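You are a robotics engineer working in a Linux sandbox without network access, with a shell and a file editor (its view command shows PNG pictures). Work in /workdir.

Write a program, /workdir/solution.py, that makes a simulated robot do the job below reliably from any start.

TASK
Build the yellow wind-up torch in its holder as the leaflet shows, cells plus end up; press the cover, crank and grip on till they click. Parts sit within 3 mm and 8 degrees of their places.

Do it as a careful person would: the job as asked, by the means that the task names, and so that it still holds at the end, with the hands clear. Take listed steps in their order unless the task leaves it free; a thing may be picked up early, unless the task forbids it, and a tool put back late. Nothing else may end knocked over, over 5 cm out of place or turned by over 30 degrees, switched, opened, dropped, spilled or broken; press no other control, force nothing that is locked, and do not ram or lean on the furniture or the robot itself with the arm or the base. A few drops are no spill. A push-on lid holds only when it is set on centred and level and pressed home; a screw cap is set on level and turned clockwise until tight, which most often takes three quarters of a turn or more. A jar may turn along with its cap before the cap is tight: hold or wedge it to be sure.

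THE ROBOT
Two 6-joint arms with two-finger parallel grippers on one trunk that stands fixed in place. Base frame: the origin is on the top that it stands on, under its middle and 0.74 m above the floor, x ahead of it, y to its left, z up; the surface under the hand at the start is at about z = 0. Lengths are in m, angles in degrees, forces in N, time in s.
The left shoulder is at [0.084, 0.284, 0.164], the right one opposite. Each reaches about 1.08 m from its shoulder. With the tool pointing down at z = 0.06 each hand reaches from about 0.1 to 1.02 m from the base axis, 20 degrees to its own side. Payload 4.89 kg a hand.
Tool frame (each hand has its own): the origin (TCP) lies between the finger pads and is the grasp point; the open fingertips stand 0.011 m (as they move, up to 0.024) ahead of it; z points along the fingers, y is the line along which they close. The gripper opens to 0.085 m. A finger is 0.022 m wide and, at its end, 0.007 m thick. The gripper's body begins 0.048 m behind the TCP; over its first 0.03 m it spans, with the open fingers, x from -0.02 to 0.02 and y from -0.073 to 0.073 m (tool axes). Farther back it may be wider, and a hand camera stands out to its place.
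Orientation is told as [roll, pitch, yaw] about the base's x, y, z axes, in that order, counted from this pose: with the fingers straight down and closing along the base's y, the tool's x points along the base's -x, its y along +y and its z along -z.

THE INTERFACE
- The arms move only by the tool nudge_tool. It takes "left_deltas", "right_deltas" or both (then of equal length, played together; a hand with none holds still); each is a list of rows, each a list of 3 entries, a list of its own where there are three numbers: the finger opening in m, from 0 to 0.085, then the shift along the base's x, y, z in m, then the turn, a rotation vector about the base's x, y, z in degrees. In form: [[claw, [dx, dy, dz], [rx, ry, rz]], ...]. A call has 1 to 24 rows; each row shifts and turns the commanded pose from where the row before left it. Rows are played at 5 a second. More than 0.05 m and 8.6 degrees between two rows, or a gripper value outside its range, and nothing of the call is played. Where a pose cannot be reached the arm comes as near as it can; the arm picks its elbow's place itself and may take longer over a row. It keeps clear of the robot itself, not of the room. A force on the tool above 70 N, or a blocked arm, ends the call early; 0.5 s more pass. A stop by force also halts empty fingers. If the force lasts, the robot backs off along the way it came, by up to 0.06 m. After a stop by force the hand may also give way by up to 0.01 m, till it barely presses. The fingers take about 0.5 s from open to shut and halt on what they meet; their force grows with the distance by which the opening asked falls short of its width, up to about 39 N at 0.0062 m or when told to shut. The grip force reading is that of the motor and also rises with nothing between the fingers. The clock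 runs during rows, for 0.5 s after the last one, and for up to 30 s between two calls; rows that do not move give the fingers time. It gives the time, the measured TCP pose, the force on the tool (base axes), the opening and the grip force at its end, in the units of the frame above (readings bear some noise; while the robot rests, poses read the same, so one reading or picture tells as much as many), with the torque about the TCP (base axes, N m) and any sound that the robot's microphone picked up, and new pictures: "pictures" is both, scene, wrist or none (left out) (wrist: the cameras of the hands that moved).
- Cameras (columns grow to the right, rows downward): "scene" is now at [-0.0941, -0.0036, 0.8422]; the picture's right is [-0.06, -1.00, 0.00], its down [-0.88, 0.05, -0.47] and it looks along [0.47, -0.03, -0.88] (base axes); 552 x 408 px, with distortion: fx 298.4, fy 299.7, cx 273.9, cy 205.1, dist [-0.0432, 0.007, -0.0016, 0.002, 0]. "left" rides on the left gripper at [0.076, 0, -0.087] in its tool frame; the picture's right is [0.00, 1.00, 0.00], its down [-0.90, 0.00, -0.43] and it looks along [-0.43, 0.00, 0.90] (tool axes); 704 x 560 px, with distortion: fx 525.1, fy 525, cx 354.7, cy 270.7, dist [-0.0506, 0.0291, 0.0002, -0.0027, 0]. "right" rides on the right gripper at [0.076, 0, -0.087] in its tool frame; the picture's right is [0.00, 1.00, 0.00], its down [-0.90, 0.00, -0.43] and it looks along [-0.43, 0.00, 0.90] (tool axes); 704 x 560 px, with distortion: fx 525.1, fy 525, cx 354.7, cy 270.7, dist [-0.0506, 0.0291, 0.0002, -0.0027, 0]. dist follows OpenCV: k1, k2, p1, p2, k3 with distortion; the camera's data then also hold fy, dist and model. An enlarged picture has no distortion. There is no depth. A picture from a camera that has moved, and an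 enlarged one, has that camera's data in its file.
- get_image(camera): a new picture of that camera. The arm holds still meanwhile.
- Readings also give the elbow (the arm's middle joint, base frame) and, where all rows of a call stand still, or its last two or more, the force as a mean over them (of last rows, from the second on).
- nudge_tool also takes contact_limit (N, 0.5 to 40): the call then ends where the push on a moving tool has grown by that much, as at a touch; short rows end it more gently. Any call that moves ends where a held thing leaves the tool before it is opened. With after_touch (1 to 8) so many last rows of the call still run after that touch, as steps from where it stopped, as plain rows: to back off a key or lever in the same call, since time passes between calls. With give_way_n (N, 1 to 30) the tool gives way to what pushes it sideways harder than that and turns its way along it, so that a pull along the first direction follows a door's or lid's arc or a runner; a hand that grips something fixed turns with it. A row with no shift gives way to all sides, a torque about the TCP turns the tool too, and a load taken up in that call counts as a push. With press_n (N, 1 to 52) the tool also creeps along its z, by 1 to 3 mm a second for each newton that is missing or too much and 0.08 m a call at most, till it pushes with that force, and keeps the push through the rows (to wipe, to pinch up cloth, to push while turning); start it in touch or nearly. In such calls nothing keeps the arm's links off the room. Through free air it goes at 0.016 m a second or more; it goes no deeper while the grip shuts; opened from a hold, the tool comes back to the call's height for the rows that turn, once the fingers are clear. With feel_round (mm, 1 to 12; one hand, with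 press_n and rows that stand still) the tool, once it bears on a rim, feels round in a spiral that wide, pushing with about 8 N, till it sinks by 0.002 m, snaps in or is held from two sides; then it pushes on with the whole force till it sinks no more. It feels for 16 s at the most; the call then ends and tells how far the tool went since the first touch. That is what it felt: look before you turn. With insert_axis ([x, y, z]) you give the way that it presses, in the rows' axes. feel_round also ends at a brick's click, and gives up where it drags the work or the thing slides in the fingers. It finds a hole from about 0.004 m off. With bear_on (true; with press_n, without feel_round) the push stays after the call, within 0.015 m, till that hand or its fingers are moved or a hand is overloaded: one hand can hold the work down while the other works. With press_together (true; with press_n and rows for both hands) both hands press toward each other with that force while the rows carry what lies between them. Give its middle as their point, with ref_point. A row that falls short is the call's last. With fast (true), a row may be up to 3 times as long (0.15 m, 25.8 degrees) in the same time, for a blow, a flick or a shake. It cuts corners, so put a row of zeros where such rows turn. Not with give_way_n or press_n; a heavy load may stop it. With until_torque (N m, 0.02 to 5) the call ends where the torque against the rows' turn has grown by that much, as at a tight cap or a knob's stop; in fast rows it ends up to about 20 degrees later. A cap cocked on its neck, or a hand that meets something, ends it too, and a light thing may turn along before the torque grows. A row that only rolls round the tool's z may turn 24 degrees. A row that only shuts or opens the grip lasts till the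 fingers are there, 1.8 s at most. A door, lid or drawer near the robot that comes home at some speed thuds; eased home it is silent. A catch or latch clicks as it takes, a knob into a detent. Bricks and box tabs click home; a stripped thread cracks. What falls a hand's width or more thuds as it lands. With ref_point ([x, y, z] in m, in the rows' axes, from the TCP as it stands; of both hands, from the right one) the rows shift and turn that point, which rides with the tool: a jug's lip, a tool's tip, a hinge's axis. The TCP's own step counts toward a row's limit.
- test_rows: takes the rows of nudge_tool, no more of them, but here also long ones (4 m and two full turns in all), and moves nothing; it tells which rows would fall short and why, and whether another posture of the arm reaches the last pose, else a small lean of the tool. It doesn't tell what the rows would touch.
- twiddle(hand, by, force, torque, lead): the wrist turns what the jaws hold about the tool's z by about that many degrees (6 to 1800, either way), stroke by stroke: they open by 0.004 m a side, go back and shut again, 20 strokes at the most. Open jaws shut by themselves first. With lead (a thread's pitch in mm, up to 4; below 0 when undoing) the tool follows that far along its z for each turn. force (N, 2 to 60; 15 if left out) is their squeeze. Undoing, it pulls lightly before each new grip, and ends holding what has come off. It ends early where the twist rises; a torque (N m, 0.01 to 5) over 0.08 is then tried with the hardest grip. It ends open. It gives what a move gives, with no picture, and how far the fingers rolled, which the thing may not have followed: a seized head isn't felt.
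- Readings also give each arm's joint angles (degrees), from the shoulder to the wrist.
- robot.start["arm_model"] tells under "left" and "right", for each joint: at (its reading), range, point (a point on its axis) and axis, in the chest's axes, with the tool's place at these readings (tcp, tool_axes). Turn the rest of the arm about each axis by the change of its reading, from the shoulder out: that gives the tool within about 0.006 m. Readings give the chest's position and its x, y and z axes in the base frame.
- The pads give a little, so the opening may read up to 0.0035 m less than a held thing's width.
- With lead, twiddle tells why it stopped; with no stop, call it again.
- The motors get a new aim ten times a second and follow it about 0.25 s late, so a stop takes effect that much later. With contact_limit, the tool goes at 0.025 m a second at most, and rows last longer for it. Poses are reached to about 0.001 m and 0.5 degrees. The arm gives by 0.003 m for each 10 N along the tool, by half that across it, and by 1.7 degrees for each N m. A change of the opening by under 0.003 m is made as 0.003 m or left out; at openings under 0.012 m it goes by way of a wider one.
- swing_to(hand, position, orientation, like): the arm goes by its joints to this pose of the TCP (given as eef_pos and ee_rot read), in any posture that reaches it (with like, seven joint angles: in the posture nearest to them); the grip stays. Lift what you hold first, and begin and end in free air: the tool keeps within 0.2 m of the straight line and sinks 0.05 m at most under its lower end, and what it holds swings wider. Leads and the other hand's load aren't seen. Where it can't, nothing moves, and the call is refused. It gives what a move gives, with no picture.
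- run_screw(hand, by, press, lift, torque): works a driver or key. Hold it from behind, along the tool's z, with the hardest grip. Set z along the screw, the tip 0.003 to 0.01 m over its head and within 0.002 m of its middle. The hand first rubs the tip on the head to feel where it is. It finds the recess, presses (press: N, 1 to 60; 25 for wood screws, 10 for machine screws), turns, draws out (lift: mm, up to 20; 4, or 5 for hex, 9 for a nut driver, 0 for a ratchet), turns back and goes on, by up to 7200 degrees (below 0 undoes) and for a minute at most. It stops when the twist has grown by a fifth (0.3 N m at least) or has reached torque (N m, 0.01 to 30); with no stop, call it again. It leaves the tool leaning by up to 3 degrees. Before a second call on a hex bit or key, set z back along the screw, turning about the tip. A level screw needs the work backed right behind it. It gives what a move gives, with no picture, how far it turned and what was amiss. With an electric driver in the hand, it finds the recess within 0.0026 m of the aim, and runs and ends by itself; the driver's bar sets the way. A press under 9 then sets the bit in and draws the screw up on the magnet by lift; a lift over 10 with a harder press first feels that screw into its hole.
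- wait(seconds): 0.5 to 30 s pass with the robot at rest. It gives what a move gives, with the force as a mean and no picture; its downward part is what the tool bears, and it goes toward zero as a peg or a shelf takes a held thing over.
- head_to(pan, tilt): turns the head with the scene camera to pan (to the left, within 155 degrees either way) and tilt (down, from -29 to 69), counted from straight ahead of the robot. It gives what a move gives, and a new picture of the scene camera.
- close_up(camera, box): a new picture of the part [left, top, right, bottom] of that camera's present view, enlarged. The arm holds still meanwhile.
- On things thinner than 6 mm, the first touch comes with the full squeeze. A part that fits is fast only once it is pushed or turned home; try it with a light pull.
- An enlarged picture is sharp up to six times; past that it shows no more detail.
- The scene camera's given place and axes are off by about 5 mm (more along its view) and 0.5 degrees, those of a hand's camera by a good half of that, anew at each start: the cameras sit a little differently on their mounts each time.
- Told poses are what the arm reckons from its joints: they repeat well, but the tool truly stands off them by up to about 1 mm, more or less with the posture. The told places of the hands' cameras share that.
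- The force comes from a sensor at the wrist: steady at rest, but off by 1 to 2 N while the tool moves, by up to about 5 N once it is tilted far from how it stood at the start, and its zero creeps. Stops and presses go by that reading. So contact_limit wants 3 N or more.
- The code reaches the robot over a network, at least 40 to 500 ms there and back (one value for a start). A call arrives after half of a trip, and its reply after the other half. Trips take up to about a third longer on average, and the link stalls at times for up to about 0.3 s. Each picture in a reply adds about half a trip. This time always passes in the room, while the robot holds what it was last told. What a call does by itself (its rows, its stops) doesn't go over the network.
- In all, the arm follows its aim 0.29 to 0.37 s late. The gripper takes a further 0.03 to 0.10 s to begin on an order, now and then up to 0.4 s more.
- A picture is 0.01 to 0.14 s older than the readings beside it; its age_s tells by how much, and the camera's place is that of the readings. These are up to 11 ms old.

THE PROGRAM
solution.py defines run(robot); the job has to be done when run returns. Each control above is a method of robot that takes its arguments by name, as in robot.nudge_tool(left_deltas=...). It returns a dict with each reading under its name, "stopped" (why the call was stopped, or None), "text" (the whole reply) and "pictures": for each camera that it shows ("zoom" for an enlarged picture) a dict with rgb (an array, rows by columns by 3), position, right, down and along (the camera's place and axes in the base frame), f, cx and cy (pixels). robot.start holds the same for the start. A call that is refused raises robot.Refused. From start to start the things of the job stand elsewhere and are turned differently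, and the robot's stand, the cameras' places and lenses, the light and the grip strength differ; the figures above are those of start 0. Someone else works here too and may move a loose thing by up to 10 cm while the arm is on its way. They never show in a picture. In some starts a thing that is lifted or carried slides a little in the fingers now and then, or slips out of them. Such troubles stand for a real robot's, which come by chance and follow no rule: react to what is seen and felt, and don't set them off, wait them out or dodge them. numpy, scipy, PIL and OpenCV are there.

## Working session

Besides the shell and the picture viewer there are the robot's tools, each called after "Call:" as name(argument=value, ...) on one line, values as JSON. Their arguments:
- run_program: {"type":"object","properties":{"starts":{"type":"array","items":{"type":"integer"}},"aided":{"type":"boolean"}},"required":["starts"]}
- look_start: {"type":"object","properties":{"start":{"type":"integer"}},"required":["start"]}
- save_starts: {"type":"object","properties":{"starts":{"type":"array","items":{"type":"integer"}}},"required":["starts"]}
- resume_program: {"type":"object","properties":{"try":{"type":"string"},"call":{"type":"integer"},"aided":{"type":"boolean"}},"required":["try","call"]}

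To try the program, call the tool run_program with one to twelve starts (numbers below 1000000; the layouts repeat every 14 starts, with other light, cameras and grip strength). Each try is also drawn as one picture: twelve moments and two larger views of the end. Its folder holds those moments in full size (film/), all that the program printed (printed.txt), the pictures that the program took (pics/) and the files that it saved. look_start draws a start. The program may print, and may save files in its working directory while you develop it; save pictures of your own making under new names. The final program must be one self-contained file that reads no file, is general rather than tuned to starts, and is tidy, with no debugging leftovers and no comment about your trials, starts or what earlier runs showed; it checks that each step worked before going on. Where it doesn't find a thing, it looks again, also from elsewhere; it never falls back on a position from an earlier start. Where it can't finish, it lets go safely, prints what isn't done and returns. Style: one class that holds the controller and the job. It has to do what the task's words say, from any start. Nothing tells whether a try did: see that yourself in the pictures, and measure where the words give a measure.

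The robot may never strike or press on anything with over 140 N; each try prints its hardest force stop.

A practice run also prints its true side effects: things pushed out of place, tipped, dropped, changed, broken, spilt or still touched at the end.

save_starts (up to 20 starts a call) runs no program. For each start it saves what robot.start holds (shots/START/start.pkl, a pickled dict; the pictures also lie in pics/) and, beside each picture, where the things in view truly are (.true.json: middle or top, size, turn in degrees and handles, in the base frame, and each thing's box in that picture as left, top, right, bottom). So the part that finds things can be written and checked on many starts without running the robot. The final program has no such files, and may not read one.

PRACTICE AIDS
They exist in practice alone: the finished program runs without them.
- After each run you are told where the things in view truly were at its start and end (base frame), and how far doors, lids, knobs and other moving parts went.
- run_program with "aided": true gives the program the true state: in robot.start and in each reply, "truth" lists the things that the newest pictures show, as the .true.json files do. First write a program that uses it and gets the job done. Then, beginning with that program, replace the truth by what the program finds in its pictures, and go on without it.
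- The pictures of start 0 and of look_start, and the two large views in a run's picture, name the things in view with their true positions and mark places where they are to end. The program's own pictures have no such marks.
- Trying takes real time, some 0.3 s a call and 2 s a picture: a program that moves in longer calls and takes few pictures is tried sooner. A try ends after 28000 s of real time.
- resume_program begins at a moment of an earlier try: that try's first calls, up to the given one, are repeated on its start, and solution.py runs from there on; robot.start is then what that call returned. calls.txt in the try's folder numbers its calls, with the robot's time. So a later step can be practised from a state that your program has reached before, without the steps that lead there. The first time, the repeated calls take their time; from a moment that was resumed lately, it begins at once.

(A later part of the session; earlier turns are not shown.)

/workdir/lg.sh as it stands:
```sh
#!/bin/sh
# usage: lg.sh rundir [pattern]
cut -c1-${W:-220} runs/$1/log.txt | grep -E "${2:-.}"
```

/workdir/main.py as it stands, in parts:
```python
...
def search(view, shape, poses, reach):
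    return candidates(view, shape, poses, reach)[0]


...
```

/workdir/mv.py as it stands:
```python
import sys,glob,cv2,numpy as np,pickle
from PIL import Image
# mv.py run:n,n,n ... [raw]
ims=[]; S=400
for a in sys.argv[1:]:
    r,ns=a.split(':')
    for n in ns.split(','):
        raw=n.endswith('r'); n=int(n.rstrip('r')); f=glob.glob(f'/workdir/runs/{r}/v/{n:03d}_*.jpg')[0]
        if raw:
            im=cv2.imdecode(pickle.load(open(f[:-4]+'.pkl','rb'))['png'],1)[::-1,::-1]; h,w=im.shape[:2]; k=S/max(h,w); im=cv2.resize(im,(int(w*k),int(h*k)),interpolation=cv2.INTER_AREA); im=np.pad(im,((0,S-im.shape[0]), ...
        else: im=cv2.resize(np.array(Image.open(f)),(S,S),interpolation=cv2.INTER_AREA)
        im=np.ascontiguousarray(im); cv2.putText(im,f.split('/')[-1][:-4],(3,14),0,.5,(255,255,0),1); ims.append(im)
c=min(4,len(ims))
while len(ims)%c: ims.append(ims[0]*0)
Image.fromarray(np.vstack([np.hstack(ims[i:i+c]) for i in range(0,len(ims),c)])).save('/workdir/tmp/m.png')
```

```bash
cd /workdir && F="room\|slide\|heard None\|places\|close views"; W=150 ./lg.sh 033_start88 | awk '$1>=1040 && $1<=1185' | grep -v "$F" | head -24; echo; W=150 ./lg.sh 033_start88 | awk '$1>=1440 && $1<=1485' | grep -v "$F"; echo;  W=150 ./lg.sh 033_start95 | awk '$1>=1620 && $1<=1760' | grep -v "$F"; echo; W=150 ./lg.sh 033_start89 | grep "== cover\|put down cover\|found cover"
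```

```text
1048   104 fits_near red gear score 0.62 [273.7 -0.0 0.1 y5.0 t0.3]
1048 found red gear [273.7 -0.0 0.0 y0.0 t0.0] guided None
1048 == red gear ('right', False) cost 2.95 seating True [0.0 0.0 28.9 y50.0 t0.0] [131.2 8.8 30.0 y90.0 t0.0]
1066   105 sight_host case score 0.57 [135.4 12.3 8.0 y90.0 t0.0]
1066   host alone [-0.0 -0.0 -0.0 y-0.0 t0.0] 0.63
1071   106 take red gear score 0.61 [273.5 -0.1 -0.0 y-1.0 t0.0]
1078 width 11.2 [-1.2 -0.1  1.4]
1078   107 sight_hold red gear score 0.54 [273.4 0.1 -0.0 y-1.2 t0.0]
1078   in hand [0.5 0.1 -28.8 y-51.0 t0.3] bias [0.1 0.1 -0.0 y-0.1 t0.7]
1085   108 check_hold red gear score 0.41 [131.0 9.2 51.7 y78.8 t0.8]
1090   near [-0.3 0.2 12.5 y-11.1 t0.5]
1094   low [0.2 -0.1 -0.1 y-11.1 t0.5] [-0.5  0.2  0.3]
1094   109 check_hold red gear score 0.41 [131.4 9.1 29.9 y78.8 t0.8]
1094   offset [0.2 -0.1 -0.1 y-11.1 t0.5] [-0.5  0.2  0.3]
1098 home True
1099   110 inspect red gear score 0.44 [131.5 9.1 30.0 y90.5 t0.0]
1099   inspect [0.3 -0.2 0.0 y0.5 t0.0]
1099 NOT SECURE red gear
1116   112 fits_near red gear score 0.43 [131.6 8.8 32.8 y-59.5 t179.6]
1116   113 fits_near red gear score 0.44 [131.6 8.9 33.0 y114.6 t179.3]
1116   114 fits_near red gear score 0.43 [131.6 8.9 32.9 y-125.5 t179.5]
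1116   115 fits_near red gear score 0.44 [131.6 8.8 32.9 y0.5 t179.8]
1116   116 fits_near red gear score 0.44 [131.6 8.9 33.0 y174.6 t179.5]
1155   117 stock MISSING ['red gear'] cover [42.2 187.6 0.0 y83.7 t0.0] rest [301.1 156.0 0.0 y-76.2 t0.0] board [306.3 137.1 4.0 y-76.4 t0.0] lens [2

1448 width 37.9 [-0.4 -0.1  0.1]
1448   144 sight_hold lens score 0.79 [269.5 -0.4 -0.0 y179.7 t0.0]
1448   in hand [0.6 0.4 -40.2 y-0.2 t0.0] bias [0.2 -0.2 -0.1 y-0.3 t0.5]
1455   145 check_hold lens score 0.83 [135.1 78.5 65.7 y90.0 t0.5]
1462 LOST lens 0.0 [136.3 77.6 67.3 y89.6 t0.1]
1480   147 fits_near lens score 0.69 [135.3 78.3 11.9 y90.1 t0.6]
1480 found lens [135.3 78.3 11.9 y90.1 t0.0] guided 0.0
1480 == reflector ('left', True) cost 7.07 seating True [-3.0 0.0 38.7 y0.0 t0.0] [135.7 65.8 11.0 y90.1 t0.0]

1624   163 check_hold cover score 0.72 [165.0 -14.3 66.9 y-90.1 t0.4]
1633   164 check_hold cover score 0.74 [165.7 -13.4 67.2 y-90.7 t0.9]
1641   165 check_hold cover score 0.72 [165.8 -12.9 66.8 y-90.2 t0.5]
1647   near [1.2 0.6 14.7 y0.1 t0.3]
1650   low [1.6 0.6 7.0 y0.1 t0.1] [ 1.1 -0.4  0.9]
1650   166 check_hold cover score 0.72 [166.0 -14.1 26.0 y-90.2 t0.4]
1650   offset [1.7 0.6 7.4 y0.1 t0.3] [ 1.1 -0.4  0.9]
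1660   press 6.23 [ 0.9 -0.1  1.3] 0
1661   press 5.93 [ 2.3 -0.3  3.8] 0
1662   press 5.63 [ 2.6 -1.5  8.2] 0
1663   press 5.03 [ 2.8 -1.3 10.8] 0
1664   press 4.53 [ 5.4  0.1 15.1] 0
1665   press 4.23 [ 2.4  0.8 18.6] 0
1666   press 4.03 [ 3.   2.4 24.1] 0
1667   press 3.33 [ 3.6  2.5 28. ] 0
1668   press 3.23 [-0.7  1.2 31.8] 0
1669   press 3.13 [ 0.7  2.3 36.4] 0
1670   press 3.13 [-2.3  3.9 42.1] 0
1671   press 3.03 [-0.7  2.2 46.6] 0
1672   press 3.03 [-1.4  3.4 51.9] 0
1673   press 2.93 [-1.9  4.4 56.9] 0
1676 home False
1676 NOT SECURE cover
1697   168 fits_near cover score 0.42 [163.7 13.6 20.6 y92.3 t3.6]
1697   169 fits_near cover score 0.36 [197.4 7.8 27.0 y92.9 t75.2]
1697   170 fits_near cover score 0.15 [155.8 49.6 10.1 y91.8 t22.6]
1697   171 fits_near cover score 0.37 [120.4 12.2 23.9 y92.2 t54.9]
1697   172 fits_near cover score 0.76 [164.9 -12.6 21.9 y-87.7 t3.3]
1697 found cover [164.9 -12.6 21.9 y-87.7 t3.3] guided 0.0
1737   press 4.73 [-0.4 -0.1  1.2] 0
1738   press 4.43 [-0.8 -0.8  5.2] 0
1738   press 4.23 [0.1 0.2 9.4] 0
1740   press 3.83 [-0.8  0.9 14.3] 0
1740   press 3.63 [ 1.2  1.4 16.5] 0
1741   press 3.13 [ 0.4  3.1 21.5] 0
1742   press 3.03 [-0.5  4.6 27.4] 0
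1743 heard snap stopped None
1743   press -0.87 [-2.1  0.  21.7] 1
1746 home True
1746 == crank ('left', False) cost 32.13 seating False [14.0 7.8 26.4 y90.0 t41.2] None

968 == cover ('right', True) cost 2.39 seating True [0.0 0.0 27.5 y0.0 t0.0] [165.3 -12.3 19.0 y-90.0 t0.0]
1053 found cover [252.1 -13.1 0.0 y-70.9 t0.0] guided None
1053 == cover ('left', False) cost 6.18 seating True [20.0 0.0 27.5 y0.0 t0.0] [165.3 -12.2 19.0 y-90.0 t0.0]
1163 put down cover [270.0 -200.3 0.0 y-90.3 t0.0] [270.1 -222.2 28.0 y-90.0 t1.3] 1.07
1192 == cover ('left', False) cost 2.45 seating True [0.0 0.0 27.5 y180.0 t0.0] [165.0 -12.5 19.0 y-90.4 t0.0]
1247 found cover [270.2 -203.4 0.0 y-90.0 t0.0] guided None
1247 == cover ('right', False) cost 2.91 seating True [0.0 0.0 27.5 y180.0 t0.0] [165.5 -12.3 19.0 y-90.4 t0.0]
1364 put down cover [209.7 180.0 0.0 y179.9 t0.0] [212.1 179.9 27.4 y0.0 t0.6] 0.74
1390 == cover ('right', False) cost 1.75 seating True [0.0 0.0 27.5 y0.0 t0.0] [165.8 -12.4 19.0 y-90.0 t0.0]
1407 == cover ('right', False) cost 1.43 seating True [0.0 0.0 27.5 y0.0 t0.0] [165.4 -12.0 19.0 y-90.0 t0.0]
1482 found cover [189.3 179.6 0.0 y-179.7 t0.0] guided None
1482 == cover ('right', False) cost 1.81 seating True [0.0 0.0 27.5 y0.0 t0.0] [165.6 -12.0 19.0 y-90.0 t0.0]
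```

```bash
cd /workdir && F="places\|close views"; W=150 ./lg.sh 033_start89 | awk '$1>=1053 && $1<=1250' | grep -v "$F" | cut -c1-140| head -64; python mv.py 033_start88:106,107,108,110,112r,110r
```

```text
1053   124 fits_near cover score 0.50 [252.1 -13.1 -0.7 y-70.9 t0.1]
1053 found cover [252.1 -13.1 0.0 y-70.9 t0.0] guided None
1053 == cover ('left', False) cost 6.18 seating True [20.0 0.0 27.5 y0.0 t0.0] [165.3 -12.2 19.0 y-90.0 t0.0]
1096   125 sight_host case score 0.72 [165.0 -12.5 8.0 y-90.4 t0.0]
1096   host alone [0.0 -0.0 0.0 y-0.1 t0.0] 0.76
1099   126 take cover score 0.47 [251.8 -13.3 0.0 y-71.3 t0.0]
1109 width 56.0 [0.6 0.7 0.1]
1109   127 sight_hold cover score 0.50 [250.9 -10.4 -0.0 y-71.4 t0.0]
1109   in hand [-23.2 -0.3 -27.5 y-0.1 t0.5] bias [-0.1 -0.3 -0.3 y0.1 t1.0]
1121   128 check_hold cover score 0.60 [165.0 -9.4 66.7 y-90.2 t2.2]
1121   slide 0.45 [-0.16  0.14 -0.14] [ 0.46  0.38 -0.14]
1121   room [23.7  31.14] [4.12]
1126   near [0.1 0.4 15.1 y-0.1 t0.3]
1127 heard None stopped stopped in row 4 (left hand): the force on the tool changed by as much as was asked; the commanded pose now lies on 
1127   low [0.0 0.4 14.8 y0.0 t0.6] [0.1 0.3 1.7]
1127   129 check_hold cover score 0.57 [165.0 -12.5 33.6 y-90.4 t1.7]
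1127   slide 0.14 [-0.07 -0.1   0.06] [ 0.19  0.32 -0.03]
1127   offset [0.0 0.4 14.8 y0.0 t0.6] [0.1 0.3 1.7]
1131   130 check_hold cover score 0.60 [165.0 -13.2 67.1 y-90.8 t1.2]
1131   slide 0.67 [-0.02 -0.5   0.01] [-0.03  0.08 -0.01]
1131   room [23.54 31.  ] [4.1]
1137   near [-0.4 -0.4 15.1 y0.1 t0.3]
1139 heard None stopped stopped in row 5 (left hand): the force on the tool changed by as much as was asked; the commanded pose now lies on 
1139   low [-0.4 -0.3 14.8 y0.2 t0.5] [0.7 0.1 1.1]
1139   131 check_hold cover score 0.59 [164.4 -12.0 33.7 y-90.0 t0.8]
1139   slide 0.25 [0.02 0.04 0.19] [-0.24  0.15  0.11]
1139   offset [-0.4 -0.3 14.8 y0.2 t0.5] [0.7 0.1 1.1]
1142   132 check_hold cover score 0.59 [164.4 -12.1 67.6 y-90.2 t0.7]
1142   slide 0.03 [-0.   -0.01 -0.03] [ 0.02 -0.   -0.01]
1142   room [23.66 31.11] [4.09]
1149   near [1.0 0.3 15.1 y0.2 t0.3]
1150 heard None stopped stopped in row 4 (left hand): the force on the tool changed by as much as was asked; the commanded pose now lies on 
1150   low [0.9 0.4 14.9 y0.2 t0.4] [-0.2  0.1  1.5]
1150   133 check_hold cover score 0.57 [165.1 -13.3 33.9 y-90.1 t1.5]
1150   slide 0.2 [-0.    0.    0.22] [-0.16  0.24  0.09]
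1150   offset [0.9 0.4 14.9 y0.2 t0.4] [-0.2  0.1  1.5]
1154   134 check_hold cover score 0.61 [164.4 -13.6 67.1 y-90.2 t1.4]
1154   slide 0.52 [-0.02 -0.44  0.08] [ 0.18  0.13 -0.04]
1154   room [23.22 30.72] [4.07]
1159   near [-0.7 0.1 15.3 y0.2 t0.2]
1161 heard None stopped stopped in row 5 (left hand): the force on the tool changed by as much as was asked; the commanded pose now lies on 
1161   low [-0.8 0.3 15.0 y0.3 t0.6] [0.2 0.6 1.2]
1161   135 check_hold cover score 0.58 [164.9 -11.6 33.9 y-90.0 t0.9]
1161   slide 0.17 [ 0.03 -0.03  0.13] [-0.17  0.03  0.08]
1161   offset [-0.8 0.3 15.0 y0.3 t0.6] [0.2 0.6 1.2]
1163 put down cover [270.0 -200.3 0.0 y-90.3 t0.0] [270.1 -222.2 28.0 y-90.0 t1.3] 1.07
1179   136 check_hold cover score 0.60 [270.6 -199.6 66.3 y-90.6 t0.8]
1179   slide 0.2 [ 0.03 -0.14 -0.1 ] [-0.1  -0.16 -0.02]
1179   room [39.12 72.69] [8.79]
1186   near [0.3 0.1 2.7 y0.1 t0.2]
1187 heard None stopped stopped in row 6 (left hand): the force on the tool changed by as much as was asked; the commanded pose now lies on 
1187   low [-0.0 -0.2 0.2 y0.1 t0.5] [1.  0.2 0.8]
1187   137 check_hold cover score 0.60 [269.5 -200.4 0.1 y-90.0 t1.2]
1187   slide 0.49 [ 0.03 -0.24  0.14] [-0.39  0.11  0.1 ]
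1187   offset [0.2 -0.2 0.3 y0.2 t0.2] [1.  0.2 0.8]
1192 == cover ('left', False) cost 2.45 seating True [0.0 0.0 27.5 y180.0 t0.0] [165.0 -12.5 19.0 y-90.4 t0.0]
1200   138 sight_host case score 0.69 [165.4 -12.4 8.0 y-90.5 t0.0]
1200   host alone [-0.0 0.1 0.0 y0.1 t0.0] 0.77
1204   139 take cover score 0.38 [270.4 -201.6 0.0 y-90.0 t0.0]
1222   141 fits_near cover score 0.76 [269.9 -230.0 -0.4 y-90.0 t0.1]
1247   143 fits_near cover score 0.50 [270.2 -203.4 -0.2 y-90.0 t0.2]
1247   144 fits_near cover score 0.37 [330.8 -198.4 37.3 y90.5 t138.5]
1247   145 fits_near cover score 0.35 [269.9 -176.6 -0.4 y-90.0 t0.1]
1247   146 fits_near cover score 0.25 [224.9 -185.5 -0.0 y-179.7 t0.6]
```

View /workdir/tmp/m.png

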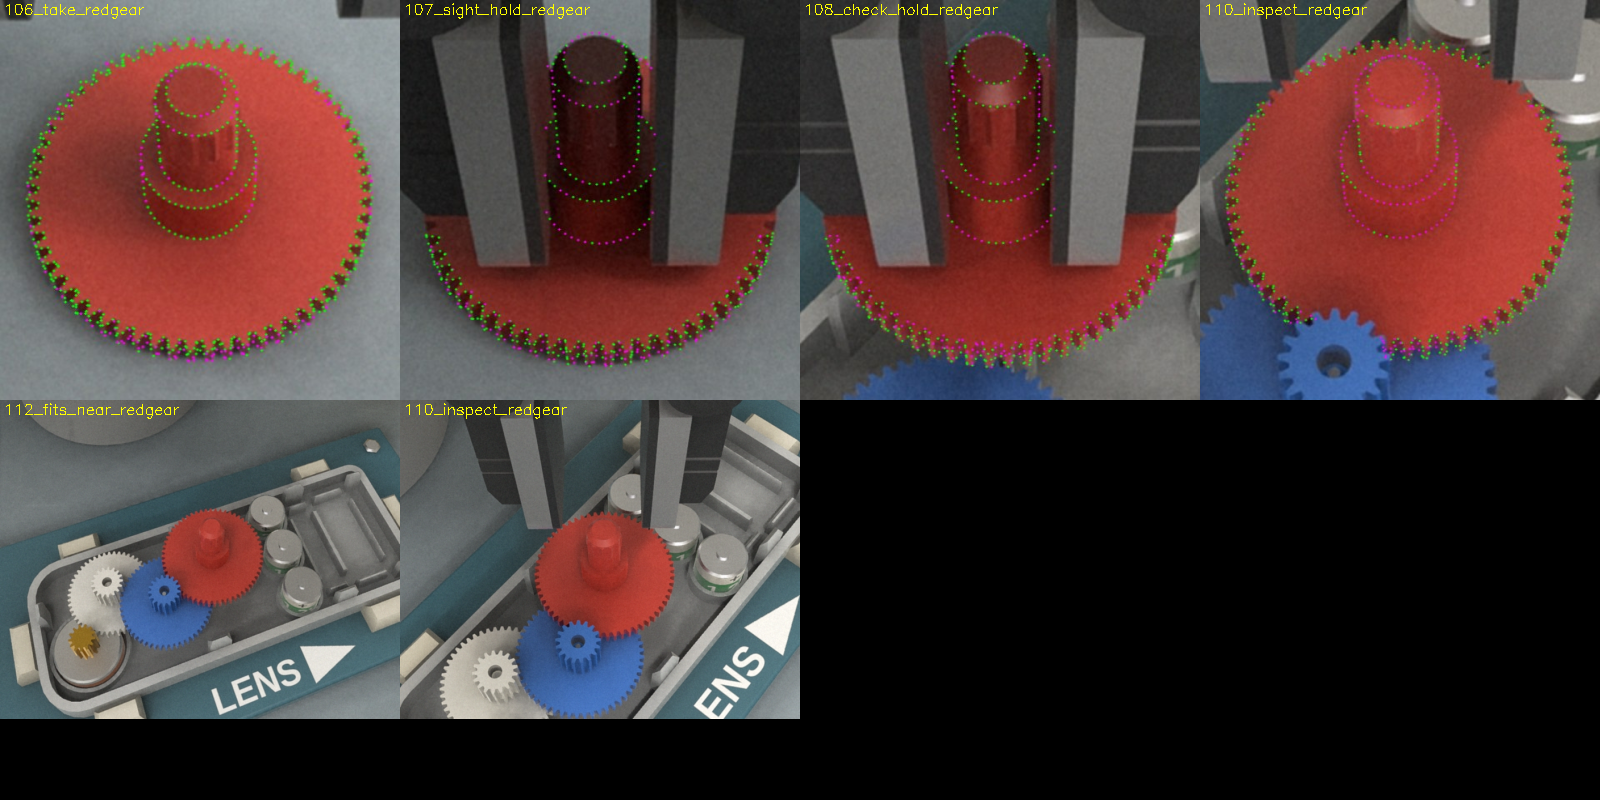

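```bash
cd /workdir && F="places\|close views\|room"; W=150 ./lg.sh 033_start95 | awk '$1>=1560 && $1<=1652' | grep -v "$F" | cut -c1-130| head -34; python mv.py 033_start95:161,162,163,166,166r,172r
```

```text
1565 width 56.0 [ 1.1 -1.2 -1.1]
1565   157 sight_hold cover score 0.60 [180.1 -48.2 25.6 y-88.8 t34.4]
1565   in hand [0.8 0.0 -35.6 y-0.2 t0.2] bias [-0.1 0.4 0.4 y0.1 t1.5]
1568 put down cover [270.0 -0.3 0.0 y-90.2 t0.0] [269.9 0.5 35.6 y-90.0 t0.2] 0.42
1581   158 check_hold cover score 0.70 [270.7 -0.5 67.6 y-89.8 t1.7]
1581   slide 0.42 [-0.13 -0.01 -0.37] [ 0.37  0.19 -0.02]
1587   near [-0.0 -0.0 3.5 y0.2 t0.1]
1589 heard None stopped stopped in row 6 (left hand): the force on the tool changed by as much as was asked; the commanded pose no
1589   low [-0.2 -0.2 -0.1 y0.2 t0.1] [ 0.2 -0.8 -0.4]
1589   159 check_hold cover score 0.79 [270.4 0.0 0.7 y-89.8 t1.8]
1589   slide 0.48 [ 0.25 -0.02  0.39] [-0.46 -0.39  0.02]
1589   offset [-0.2 0.0 0.3 y0.2 t0.5] [ 0.2 -0.8 -0.4]
1593 == cover ('left', False) cost 0.52 seating True [0.0 0.0 27.5 y0.0 t0.0] [164.9 -12.9 19.0 y-90.2 t0.0]
1596   160 sight_host case score 0.55 [165.2 -12.5 8.0 y-90.2 t0.0]
1596   host alone [-0.1 0.1 0.0 y-0.0 t0.0] 0.67
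1600   161 take cover score 0.71 [269.2 0.1 -0.0 y-89.8 t0.0]
1610 width 56.0 [-0.1 -0.4 -0.4]
1610   162 sight_hold cover score 0.70 [269.6 0.2 -0.0 y-89.8 t0.0]
1610   in hand [-0.4 0.0 -27.7 y-0.0 t0.1] bias [0.0 0.1 -0.4 y-0.0 t0.2]
1624   163 check_hold cover score 0.72 [165.0 -14.3 66.9 y-90.1 t0.4]
1624   slide 0.32 [-0.1   0.08 -0.26] [ 0.27  0.07 -0.08]
1630 heard None stopped stopped in row 8 (left hand): the force on the tool changed by as much as was asked; the commanded pose no
1633   164 check_hold cover score 0.74 [165.7 -13.4 67.2 y-90.7 t0.9]
1633   slide 0.2 [-0.09 -0.07  0.06] [-0.22  0.31 -0.01]
1638 heard None stopped stopped in row 8 (left hand): the force on the tool changed by as much as was asked; the commanded pose no
1641   165 check_hold cover score 0.72 [165.8 -12.9 66.8 y-90.2 t0.5]
1641   slide 0.27 [-0.11 -0.12  0.1 ] [-0.29  0.29 -0.04]
1647   near [1.2 0.6 14.7 y0.1 t0.3]
1650 heard None stopped stopped in row 12 (left hand): the force on the tool changed by as much as was asked; the commanded pose n
1650   low [1.6 0.6 7.0 y0.1 t0.1] [ 1.1 -0.4  0.9]
1650   166 check_hold cover score 0.72 [166.0 -14.1 26.0 y-90.2 t0.4]
1650   slide 0.46 [-0.01 -0.08  0.36] [-0.4   0.19  0.04]
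1650   offset [1.7 0.6 7.4 y0.1 t0.3] [ 1.1 -0.4  0.9]
```

View /workdir/tmp/m.png

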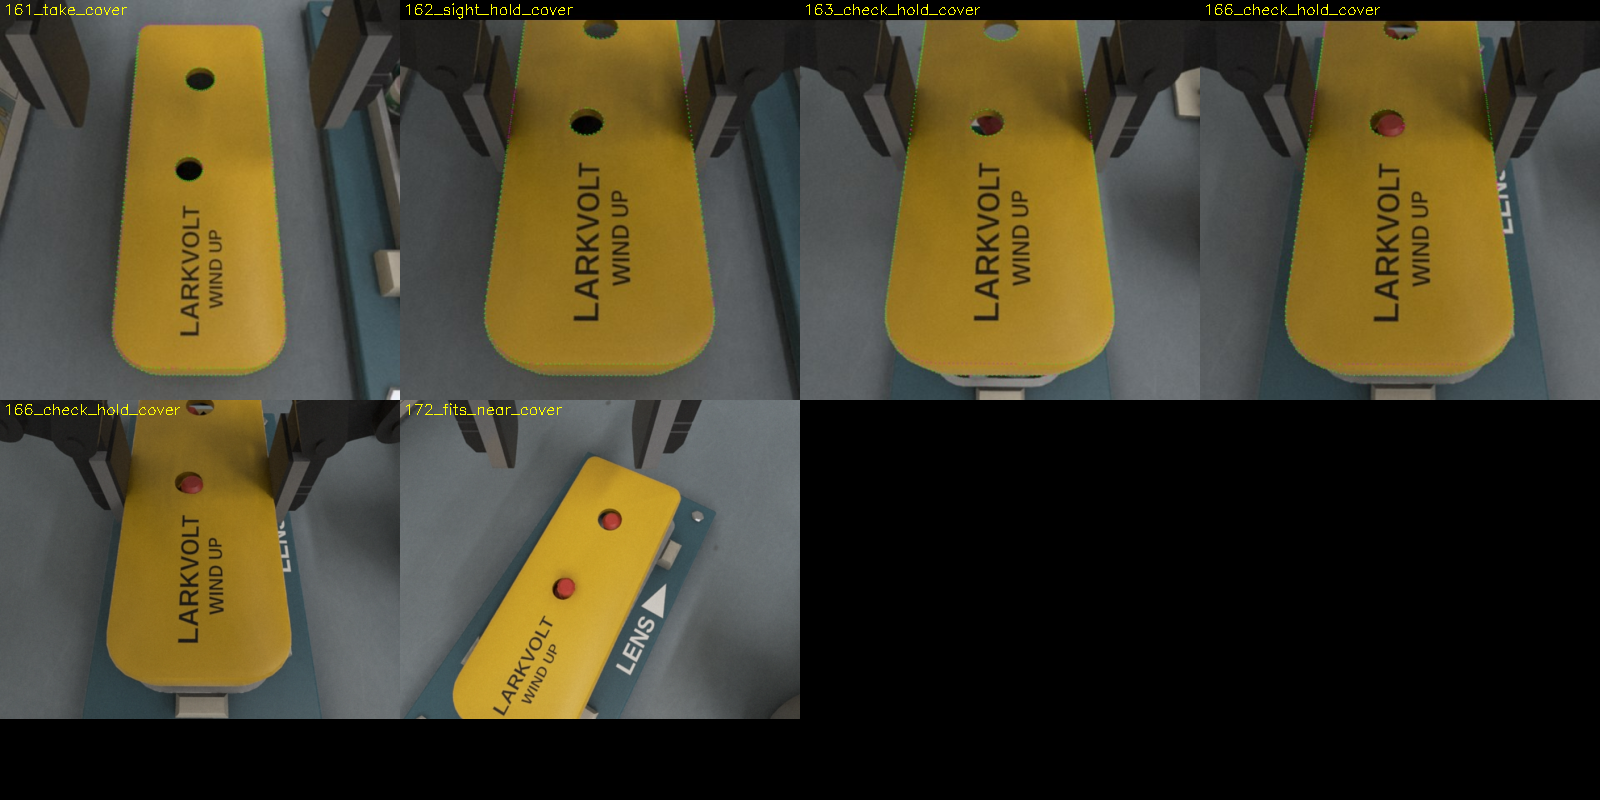

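```bash
cd /workdir && cat > tmp/pl.py <<'E'
import sys,glob,re
# per placement: attempts and offsets
name=sys.argv[1]
for r in sorted(x for p in sys.argv[2:] for x in glob.glob(f'/workdir/runs/{p}*/log.txt')):
    on=False; out=[]
    for l in open(r):
        t=l.split()
        if len(t)>1 and t[1]=='==':
            on=l.split('== ')[1].startswith(name) and 'seating True' in l
            if on: out.append('\n  '+re.search(r"\('(\w)\w+', (\w)",l).expand(r'\1\2')+' '+re.search(r'True \[(\S+) \S+ \S+ (\S+) t(\S+)\]',l).expand(r'x\1 \2')+':')
        elif len(t)>1 and t[1] in('put','DROPPED','LOST'): 
            if on: out.append(t[1])
            on=False
        elif on and t[1]=='room': out.append('|')
        elif on and t[1] in('near','offset'): out.append(t[1][0]+' '.join(t[2:5])+']')
        elif on and t[1]=='press': p=f'P{t[2]}/{l.split("]")[0].split()[-1]}'; out[-1:]=[p] if out[-1][0]=='P' else [out[-1],p]
        elif on and t[1]=='home': out.append(t[2])
    s=' '.join(out)
    s='\n'.join(x for x in s.split('\n') if x.strip() and not x.strip().endswith(': DROPPED'))
    if s: print(r.split('/')[3][:3],r.split('/')[3][9:],s.replace('\n','\n      '))
E
python tmp/pl.py cover 02 03 | cut -c1-230
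```

```text
020 14   rT x0.0 y0.0: | n[-0.2 -0.5 15.0] o[-0.2 -0.5 1.2] P-0.57/14.9
020 31   rT x0.0 y0.0: | n[0.5 0.2 14.9] o[0.2 0.3 1.5] P-0.47/23.
020 33   rT x0.0 y0.0: | n[0.3 -0.5 15.2] o[0.4 -0.6 1.8] P-0.77/23.3
020 36   lF x0.0 y0.0: | n[0.5 0.6 15.2] o[0.9 0.9 1.1] P-0.57/14.5
020 38   lF x0.0 y0.0: | n[0.0 0.1 15.3] o[0.5 0.5 1.1] P-0.77/16.9
020 39   rT x0.0 y0.0: | n[-0.6 0.4 15.1] o[-0.4 0.5 1.0] P-1.17/18.1
020 40   lF x0.0 y0.0: LOST 
        lF x0.0 y0.0: 
        rT x0.0 y0.0: 
        rT x0.0 y0.0: 
        rT x0.0 y0.0: 
        lF x0.0 y180.0: 
        lF x0.0 y180.0: 
        lF x0.0 y180.0: 
        lF x0.0 y180.0: 
        lF x0.0 y180.0: 
        lF x0.0 y180.0: 
        lF x0.0 y180.0: 
        lF x0.0 y180.0: 
        lF x0.0 y180.0: 
        lF x0.0 y180.0: 
        lF x0.0 y180.0:
030 72   lF x0.0 y0.0: | n[0.1 -0.2 15.3] o[0.1 0.0 1.2] P-0.07/17.7 True
031 71   rT x0.0 y0.0: | n[0.3 0.2 15.1] o[-0.2 0.1 1.1] P-0.57/18.2 True
031 73   rT x0.0 y0.0: 
        rF x0.0 y180.0: 
        rF x0.0 y0.0: 
        rF x0.0 y180.0: | | | | put
031 75   rT x0.0 y0.0: | n[-0.5 0.4 15.4] o[-0.2 0.4 1.2] P-0.77/23.2 True
031 78   lF x0.0 y0.0: | n[0.3 -0.2 15.0] o[0.6 -0.0 1.1] P-0.77/22.3 True
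033 83   lF x0.0 y0.0: | | n[0.2 0.2 14.1] o[0.4 0.3 1.3] P-0.57/17.5 True
033 84   lF x0.0 y0.0: | | n[0.1 -0.3 14.9] o[0.3 0.0 1.8] P-0.78/23.4 True
033 85   lF x0.0 y0.0: | n[0.2 0.1 15.1] o[0.4 -0.0 1.2] P-0.27/13.5 True
033 87   lF x0.0 y0.0: | | n[0.5 0.2 14.8] o[0.4 -0.0 1.2] P-0.37/13.4 True
033 88   lT x40.0 y0.0: | n[0.1 0.5 14.6] o[0.0 0.4 1.2] P0.12/18.1 True
033 89   lF x20.0 y0.0: | n[0.1 0.4 15.1] o[0.0 0.4 14.8] | n[-0.4 -0.4 15.1] o[-0.4 -0.3 14.8] | n[1.0 0.3 15.1] o[0.9 0.4 14.9] | n[-0.7 0.1 15.3] o[-0.8 0.3 15.0] put 
        lF x0.0 y180.0: 
        rF x0.0 y180.0: | n[-0.0 0.2 14.8] o[0.2 0.3 12.1] | n[0.3 0.2 15.0] o[0.4 0.1 12.0] | n[-1.3 0.3 14.5] o[-1.9 0.3 12.2] | n[1.1 0.2 15.2] o[1.0 0.4 11.8] put 
        rF x0.0 y0.0: 
        rF x0.0 y0.0: 
        rF x0.0 y0.0: | n[-0.1 -0.5 15.1] o[-0.0 -0.4 1.5] P-0.67/23.2 True
033 90   lF x0.0 y0.0: | n[-0.4 -0.3 15.8] o[0.4 0.0 11.1] | n[0.0 0.3 15.0] o[0.3 0.6 1.8] P-0.27/17. True
033 95   lF x0.0 y0.0: | | | n[1.2 0.6 14.7] o[1.7 0.6 7.4] P2.93/56.9 False P-0.87/21.7 True
```

```bash
cd /workdir && for n in 83 84 87; do W=150 ./lg.sh 033_start$n | awk '/== cover/{f=1} /== crank/{f=0} f' | grep -v "room\|slide\|press\|host alone" | cut -c1-110 | head -13; echo; done; W=150 ./lg.sh 033_start89 | awk '$1>=1247 && $1<=1330' | grep -v "room\|slide" | cut -c1-110| head -20; python mv.py 033_start89:149,150,151,152,152r
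```

```text
1154 == cover ('left', False) cost 0.49 seating True [0.0 0.0 27.5 y0.0 t0.0] [164.3 -13.1 19.0 y-89.2 t0.0]
1158   132 sight_host case score 0.76 [164.6 -12.6 8.0 y-89.2 t0.0]
1163   133 take cover score 0.76 [295.9 -249.0 -0.0 y-130.3 t0.0]
1171 width 56.1 [-0.3  0.5  3.6]
1171   134 sight_hold cover score 0.81 [296.2 -249.0 -0.0 y-130.3 t0.0]
1171   in hand [-0.5 -0.1 -28.1 y0.1 t0.1] bias [0.0 -0.0 -0.3 y-0.0 t0.1]
1183   135 check_hold cover score 0.80 [165.5 -13.9 65.7 y-89.1 t0.3]
1187 heard None stopped stopped in row 8 (left hand): the force on the tool changed by as much as was asked; t
1190   136 check_hold cover score 0.79 [164.8 -13.9 66.7 y-89.1 t0.6]
1196   near [0.2 0.2 14.1 y0.0 t0.2]
1200 heard None stopped stopped in row 17 (left hand): the force on the tool changed by as much as was asked; 
1200   low [0.4 0.3 1.3 y0.0 t0.1] [-0.1  0.4  1.1]
1200   137 check_hold cover score 0.79 [164.9 -13.1 20.0 y-89.2 t0.2]

1284 == cover ('left', False) cost 0.42 seating True [0.0 0.0 27.5 y0.0 t0.0] [165.3 -13.5 19.0 y-90.1 t0.0]
1288   130 sight_host case score 0.76 [165.4 -13.0 8.0 y-90.2 t0.0]
1294   131 take cover score 0.69 [267.5 -309.1 -0.0 y-86.5 t0.0]
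1305 width 56.0 [0.4 0.6 1.7]
1305   132 sight_hold cover score 0.70 [267.3 -309.1 -0.0 y-86.7 t0.0]
1305   in hand [0.1 0.0 -27.5 y-0.4 t0.1] bias [0.0 0.1 -0.4 y0.1 t0.3]
1317   133 check_hold cover score 0.79 [164.7 -15.0 67.3 y-90.2 t0.4]
1323 heard None stopped stopped in row 8 (left hand): the force on the tool changed by as much as was asked; t
1325   134 check_hold cover score 0.80 [164.8 -14.1 67.0 y-90.1 t0.9]
1332   near [0.1 -0.3 14.9 y0.0 t0.3]
1336 heard None stopped stopped in row 17 (left hand): the force on the tool changed by as much as was asked; 
1336   low [0.3 0.0 1.8 y0.0 t0.1] [0.7 0.6 2.3]
1336   135 check_hold cover score 0.82 [165.5 -13.3 20.4 y-90.0 t0.2]

1667 == cover ('left', False) cost 0.45 seating True [0.0 0.0 27.5 y0.0 t0.0] [164.5 -12.6 19.0 y-89.6 t0.0]
1671   152 sight_host case score 0.75 [164.7 -12.6 8.0 y-89.6 t0.0]
1677   153 take cover score 0.76 [254.1 -256.9 -0.0 y-115.6 t0.0]
1689 width 55.9 [0.  0.  0.4]
1689   154 sight_hold cover score 0.87 [254.3 -257.0 -0.0 y-115.6 t0.0]
1689   in hand [0.6 -0.1 -27.5 y0.2 t0.2] bias [-0.0 0.0 -0.1 y0.0 t0.1]
1707   155 check_hold cover score 0.80 [163.7 -15.2 66.1 y-89.3 t1.0]
1713 heard None stopped stopped in row 8 (left hand): the force on the tool changed by as much as was asked; t
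1716   156 check_hold cover score 0.78 [164.7 -13.0 67.5 y-89.9 t0.8]
1721   near [0.5 0.2 14.8 y0.2 t0.2]
1726 heard None stopped stopped in row 17 (left hand): the force on the tool changed by as much as was asked; 
1726   low [0.4 -0.0 1.2 y0.2 t0.2] [0.3 0.  1.2]
1726   157 check_hold cover score 0.79 [164.7 -13.0 20.1 y-89.3 t0.1]

1247   142 close views 3 cover [ 269.91 -229.69   13.12]
1247   places [ 273.03 -187.58    4.  ]
1247   143 fits_near cover score 0.50 [270.2 -203.4 -0.2 y-90.0 t0.2]
1247   144 fits_near cover score 0.37 [330.8 -198.4 37.3 y90.5 t138.5]
1247   145 fits_near cover score 0.35 [269.9 -176.6 -0.4 y-90.0 t0.1]
1247   146 fits_near cover score 0.25 [224.9 -185.5 -0.0 y-179.7 t0.6]
1247 found cover [270.2 -203.4 0.0 y-90.0 t0.0] guided None
1247 == cover ('right', False) cost 2.91 seating True [0.0 0.0 27.5 y180.0 t0.0] [165.5 -12.3 19.0 y-90.4 t0.0
1295   147 sight_host case score 0.68 [165.8 -12.5 8.0 y-90.0 t0.0]
1295   host alone [-0.1 0.0 0.0 y0.0 t0.0] 0.69
1299   148 take cover score 0.43 [270.6 -206.2 -0.0 y-89.6 t0.0]
1309 width 56.0 [-0.1  1.   1. ]
1309   149 sight_hold cover score 0.40 [270.9 -208.3 -0.0 y-89.6 t0.0]
1309   in hand [-2.3 -0.1 -27.4 y179.8 t0.2] bias [1.0 0.1 -0.4 y0.1 t0.7]
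1321   150 check_hold cover score 0.50 [165.0 -15.2 66.7 y-90.6 t1.0]
1327   near [-0.0 0.2 14.8 y0.1 t0.3]
1329 heard None stopped stopped in row 7 (right hand): the force on the tool changed by as much as was asked; 
1329   low [0.2 0.3 12.1 y0.1 t0.3] [0.5 0.6 1.2]
1329   151 check_hold cover score 0.50 [166.3 -13.6 30.7 y-89.7 t1.1]
1329   offset [0.2 0.3 12.1 y0.1 t0.3] [0.5 0.6 1.2]
```

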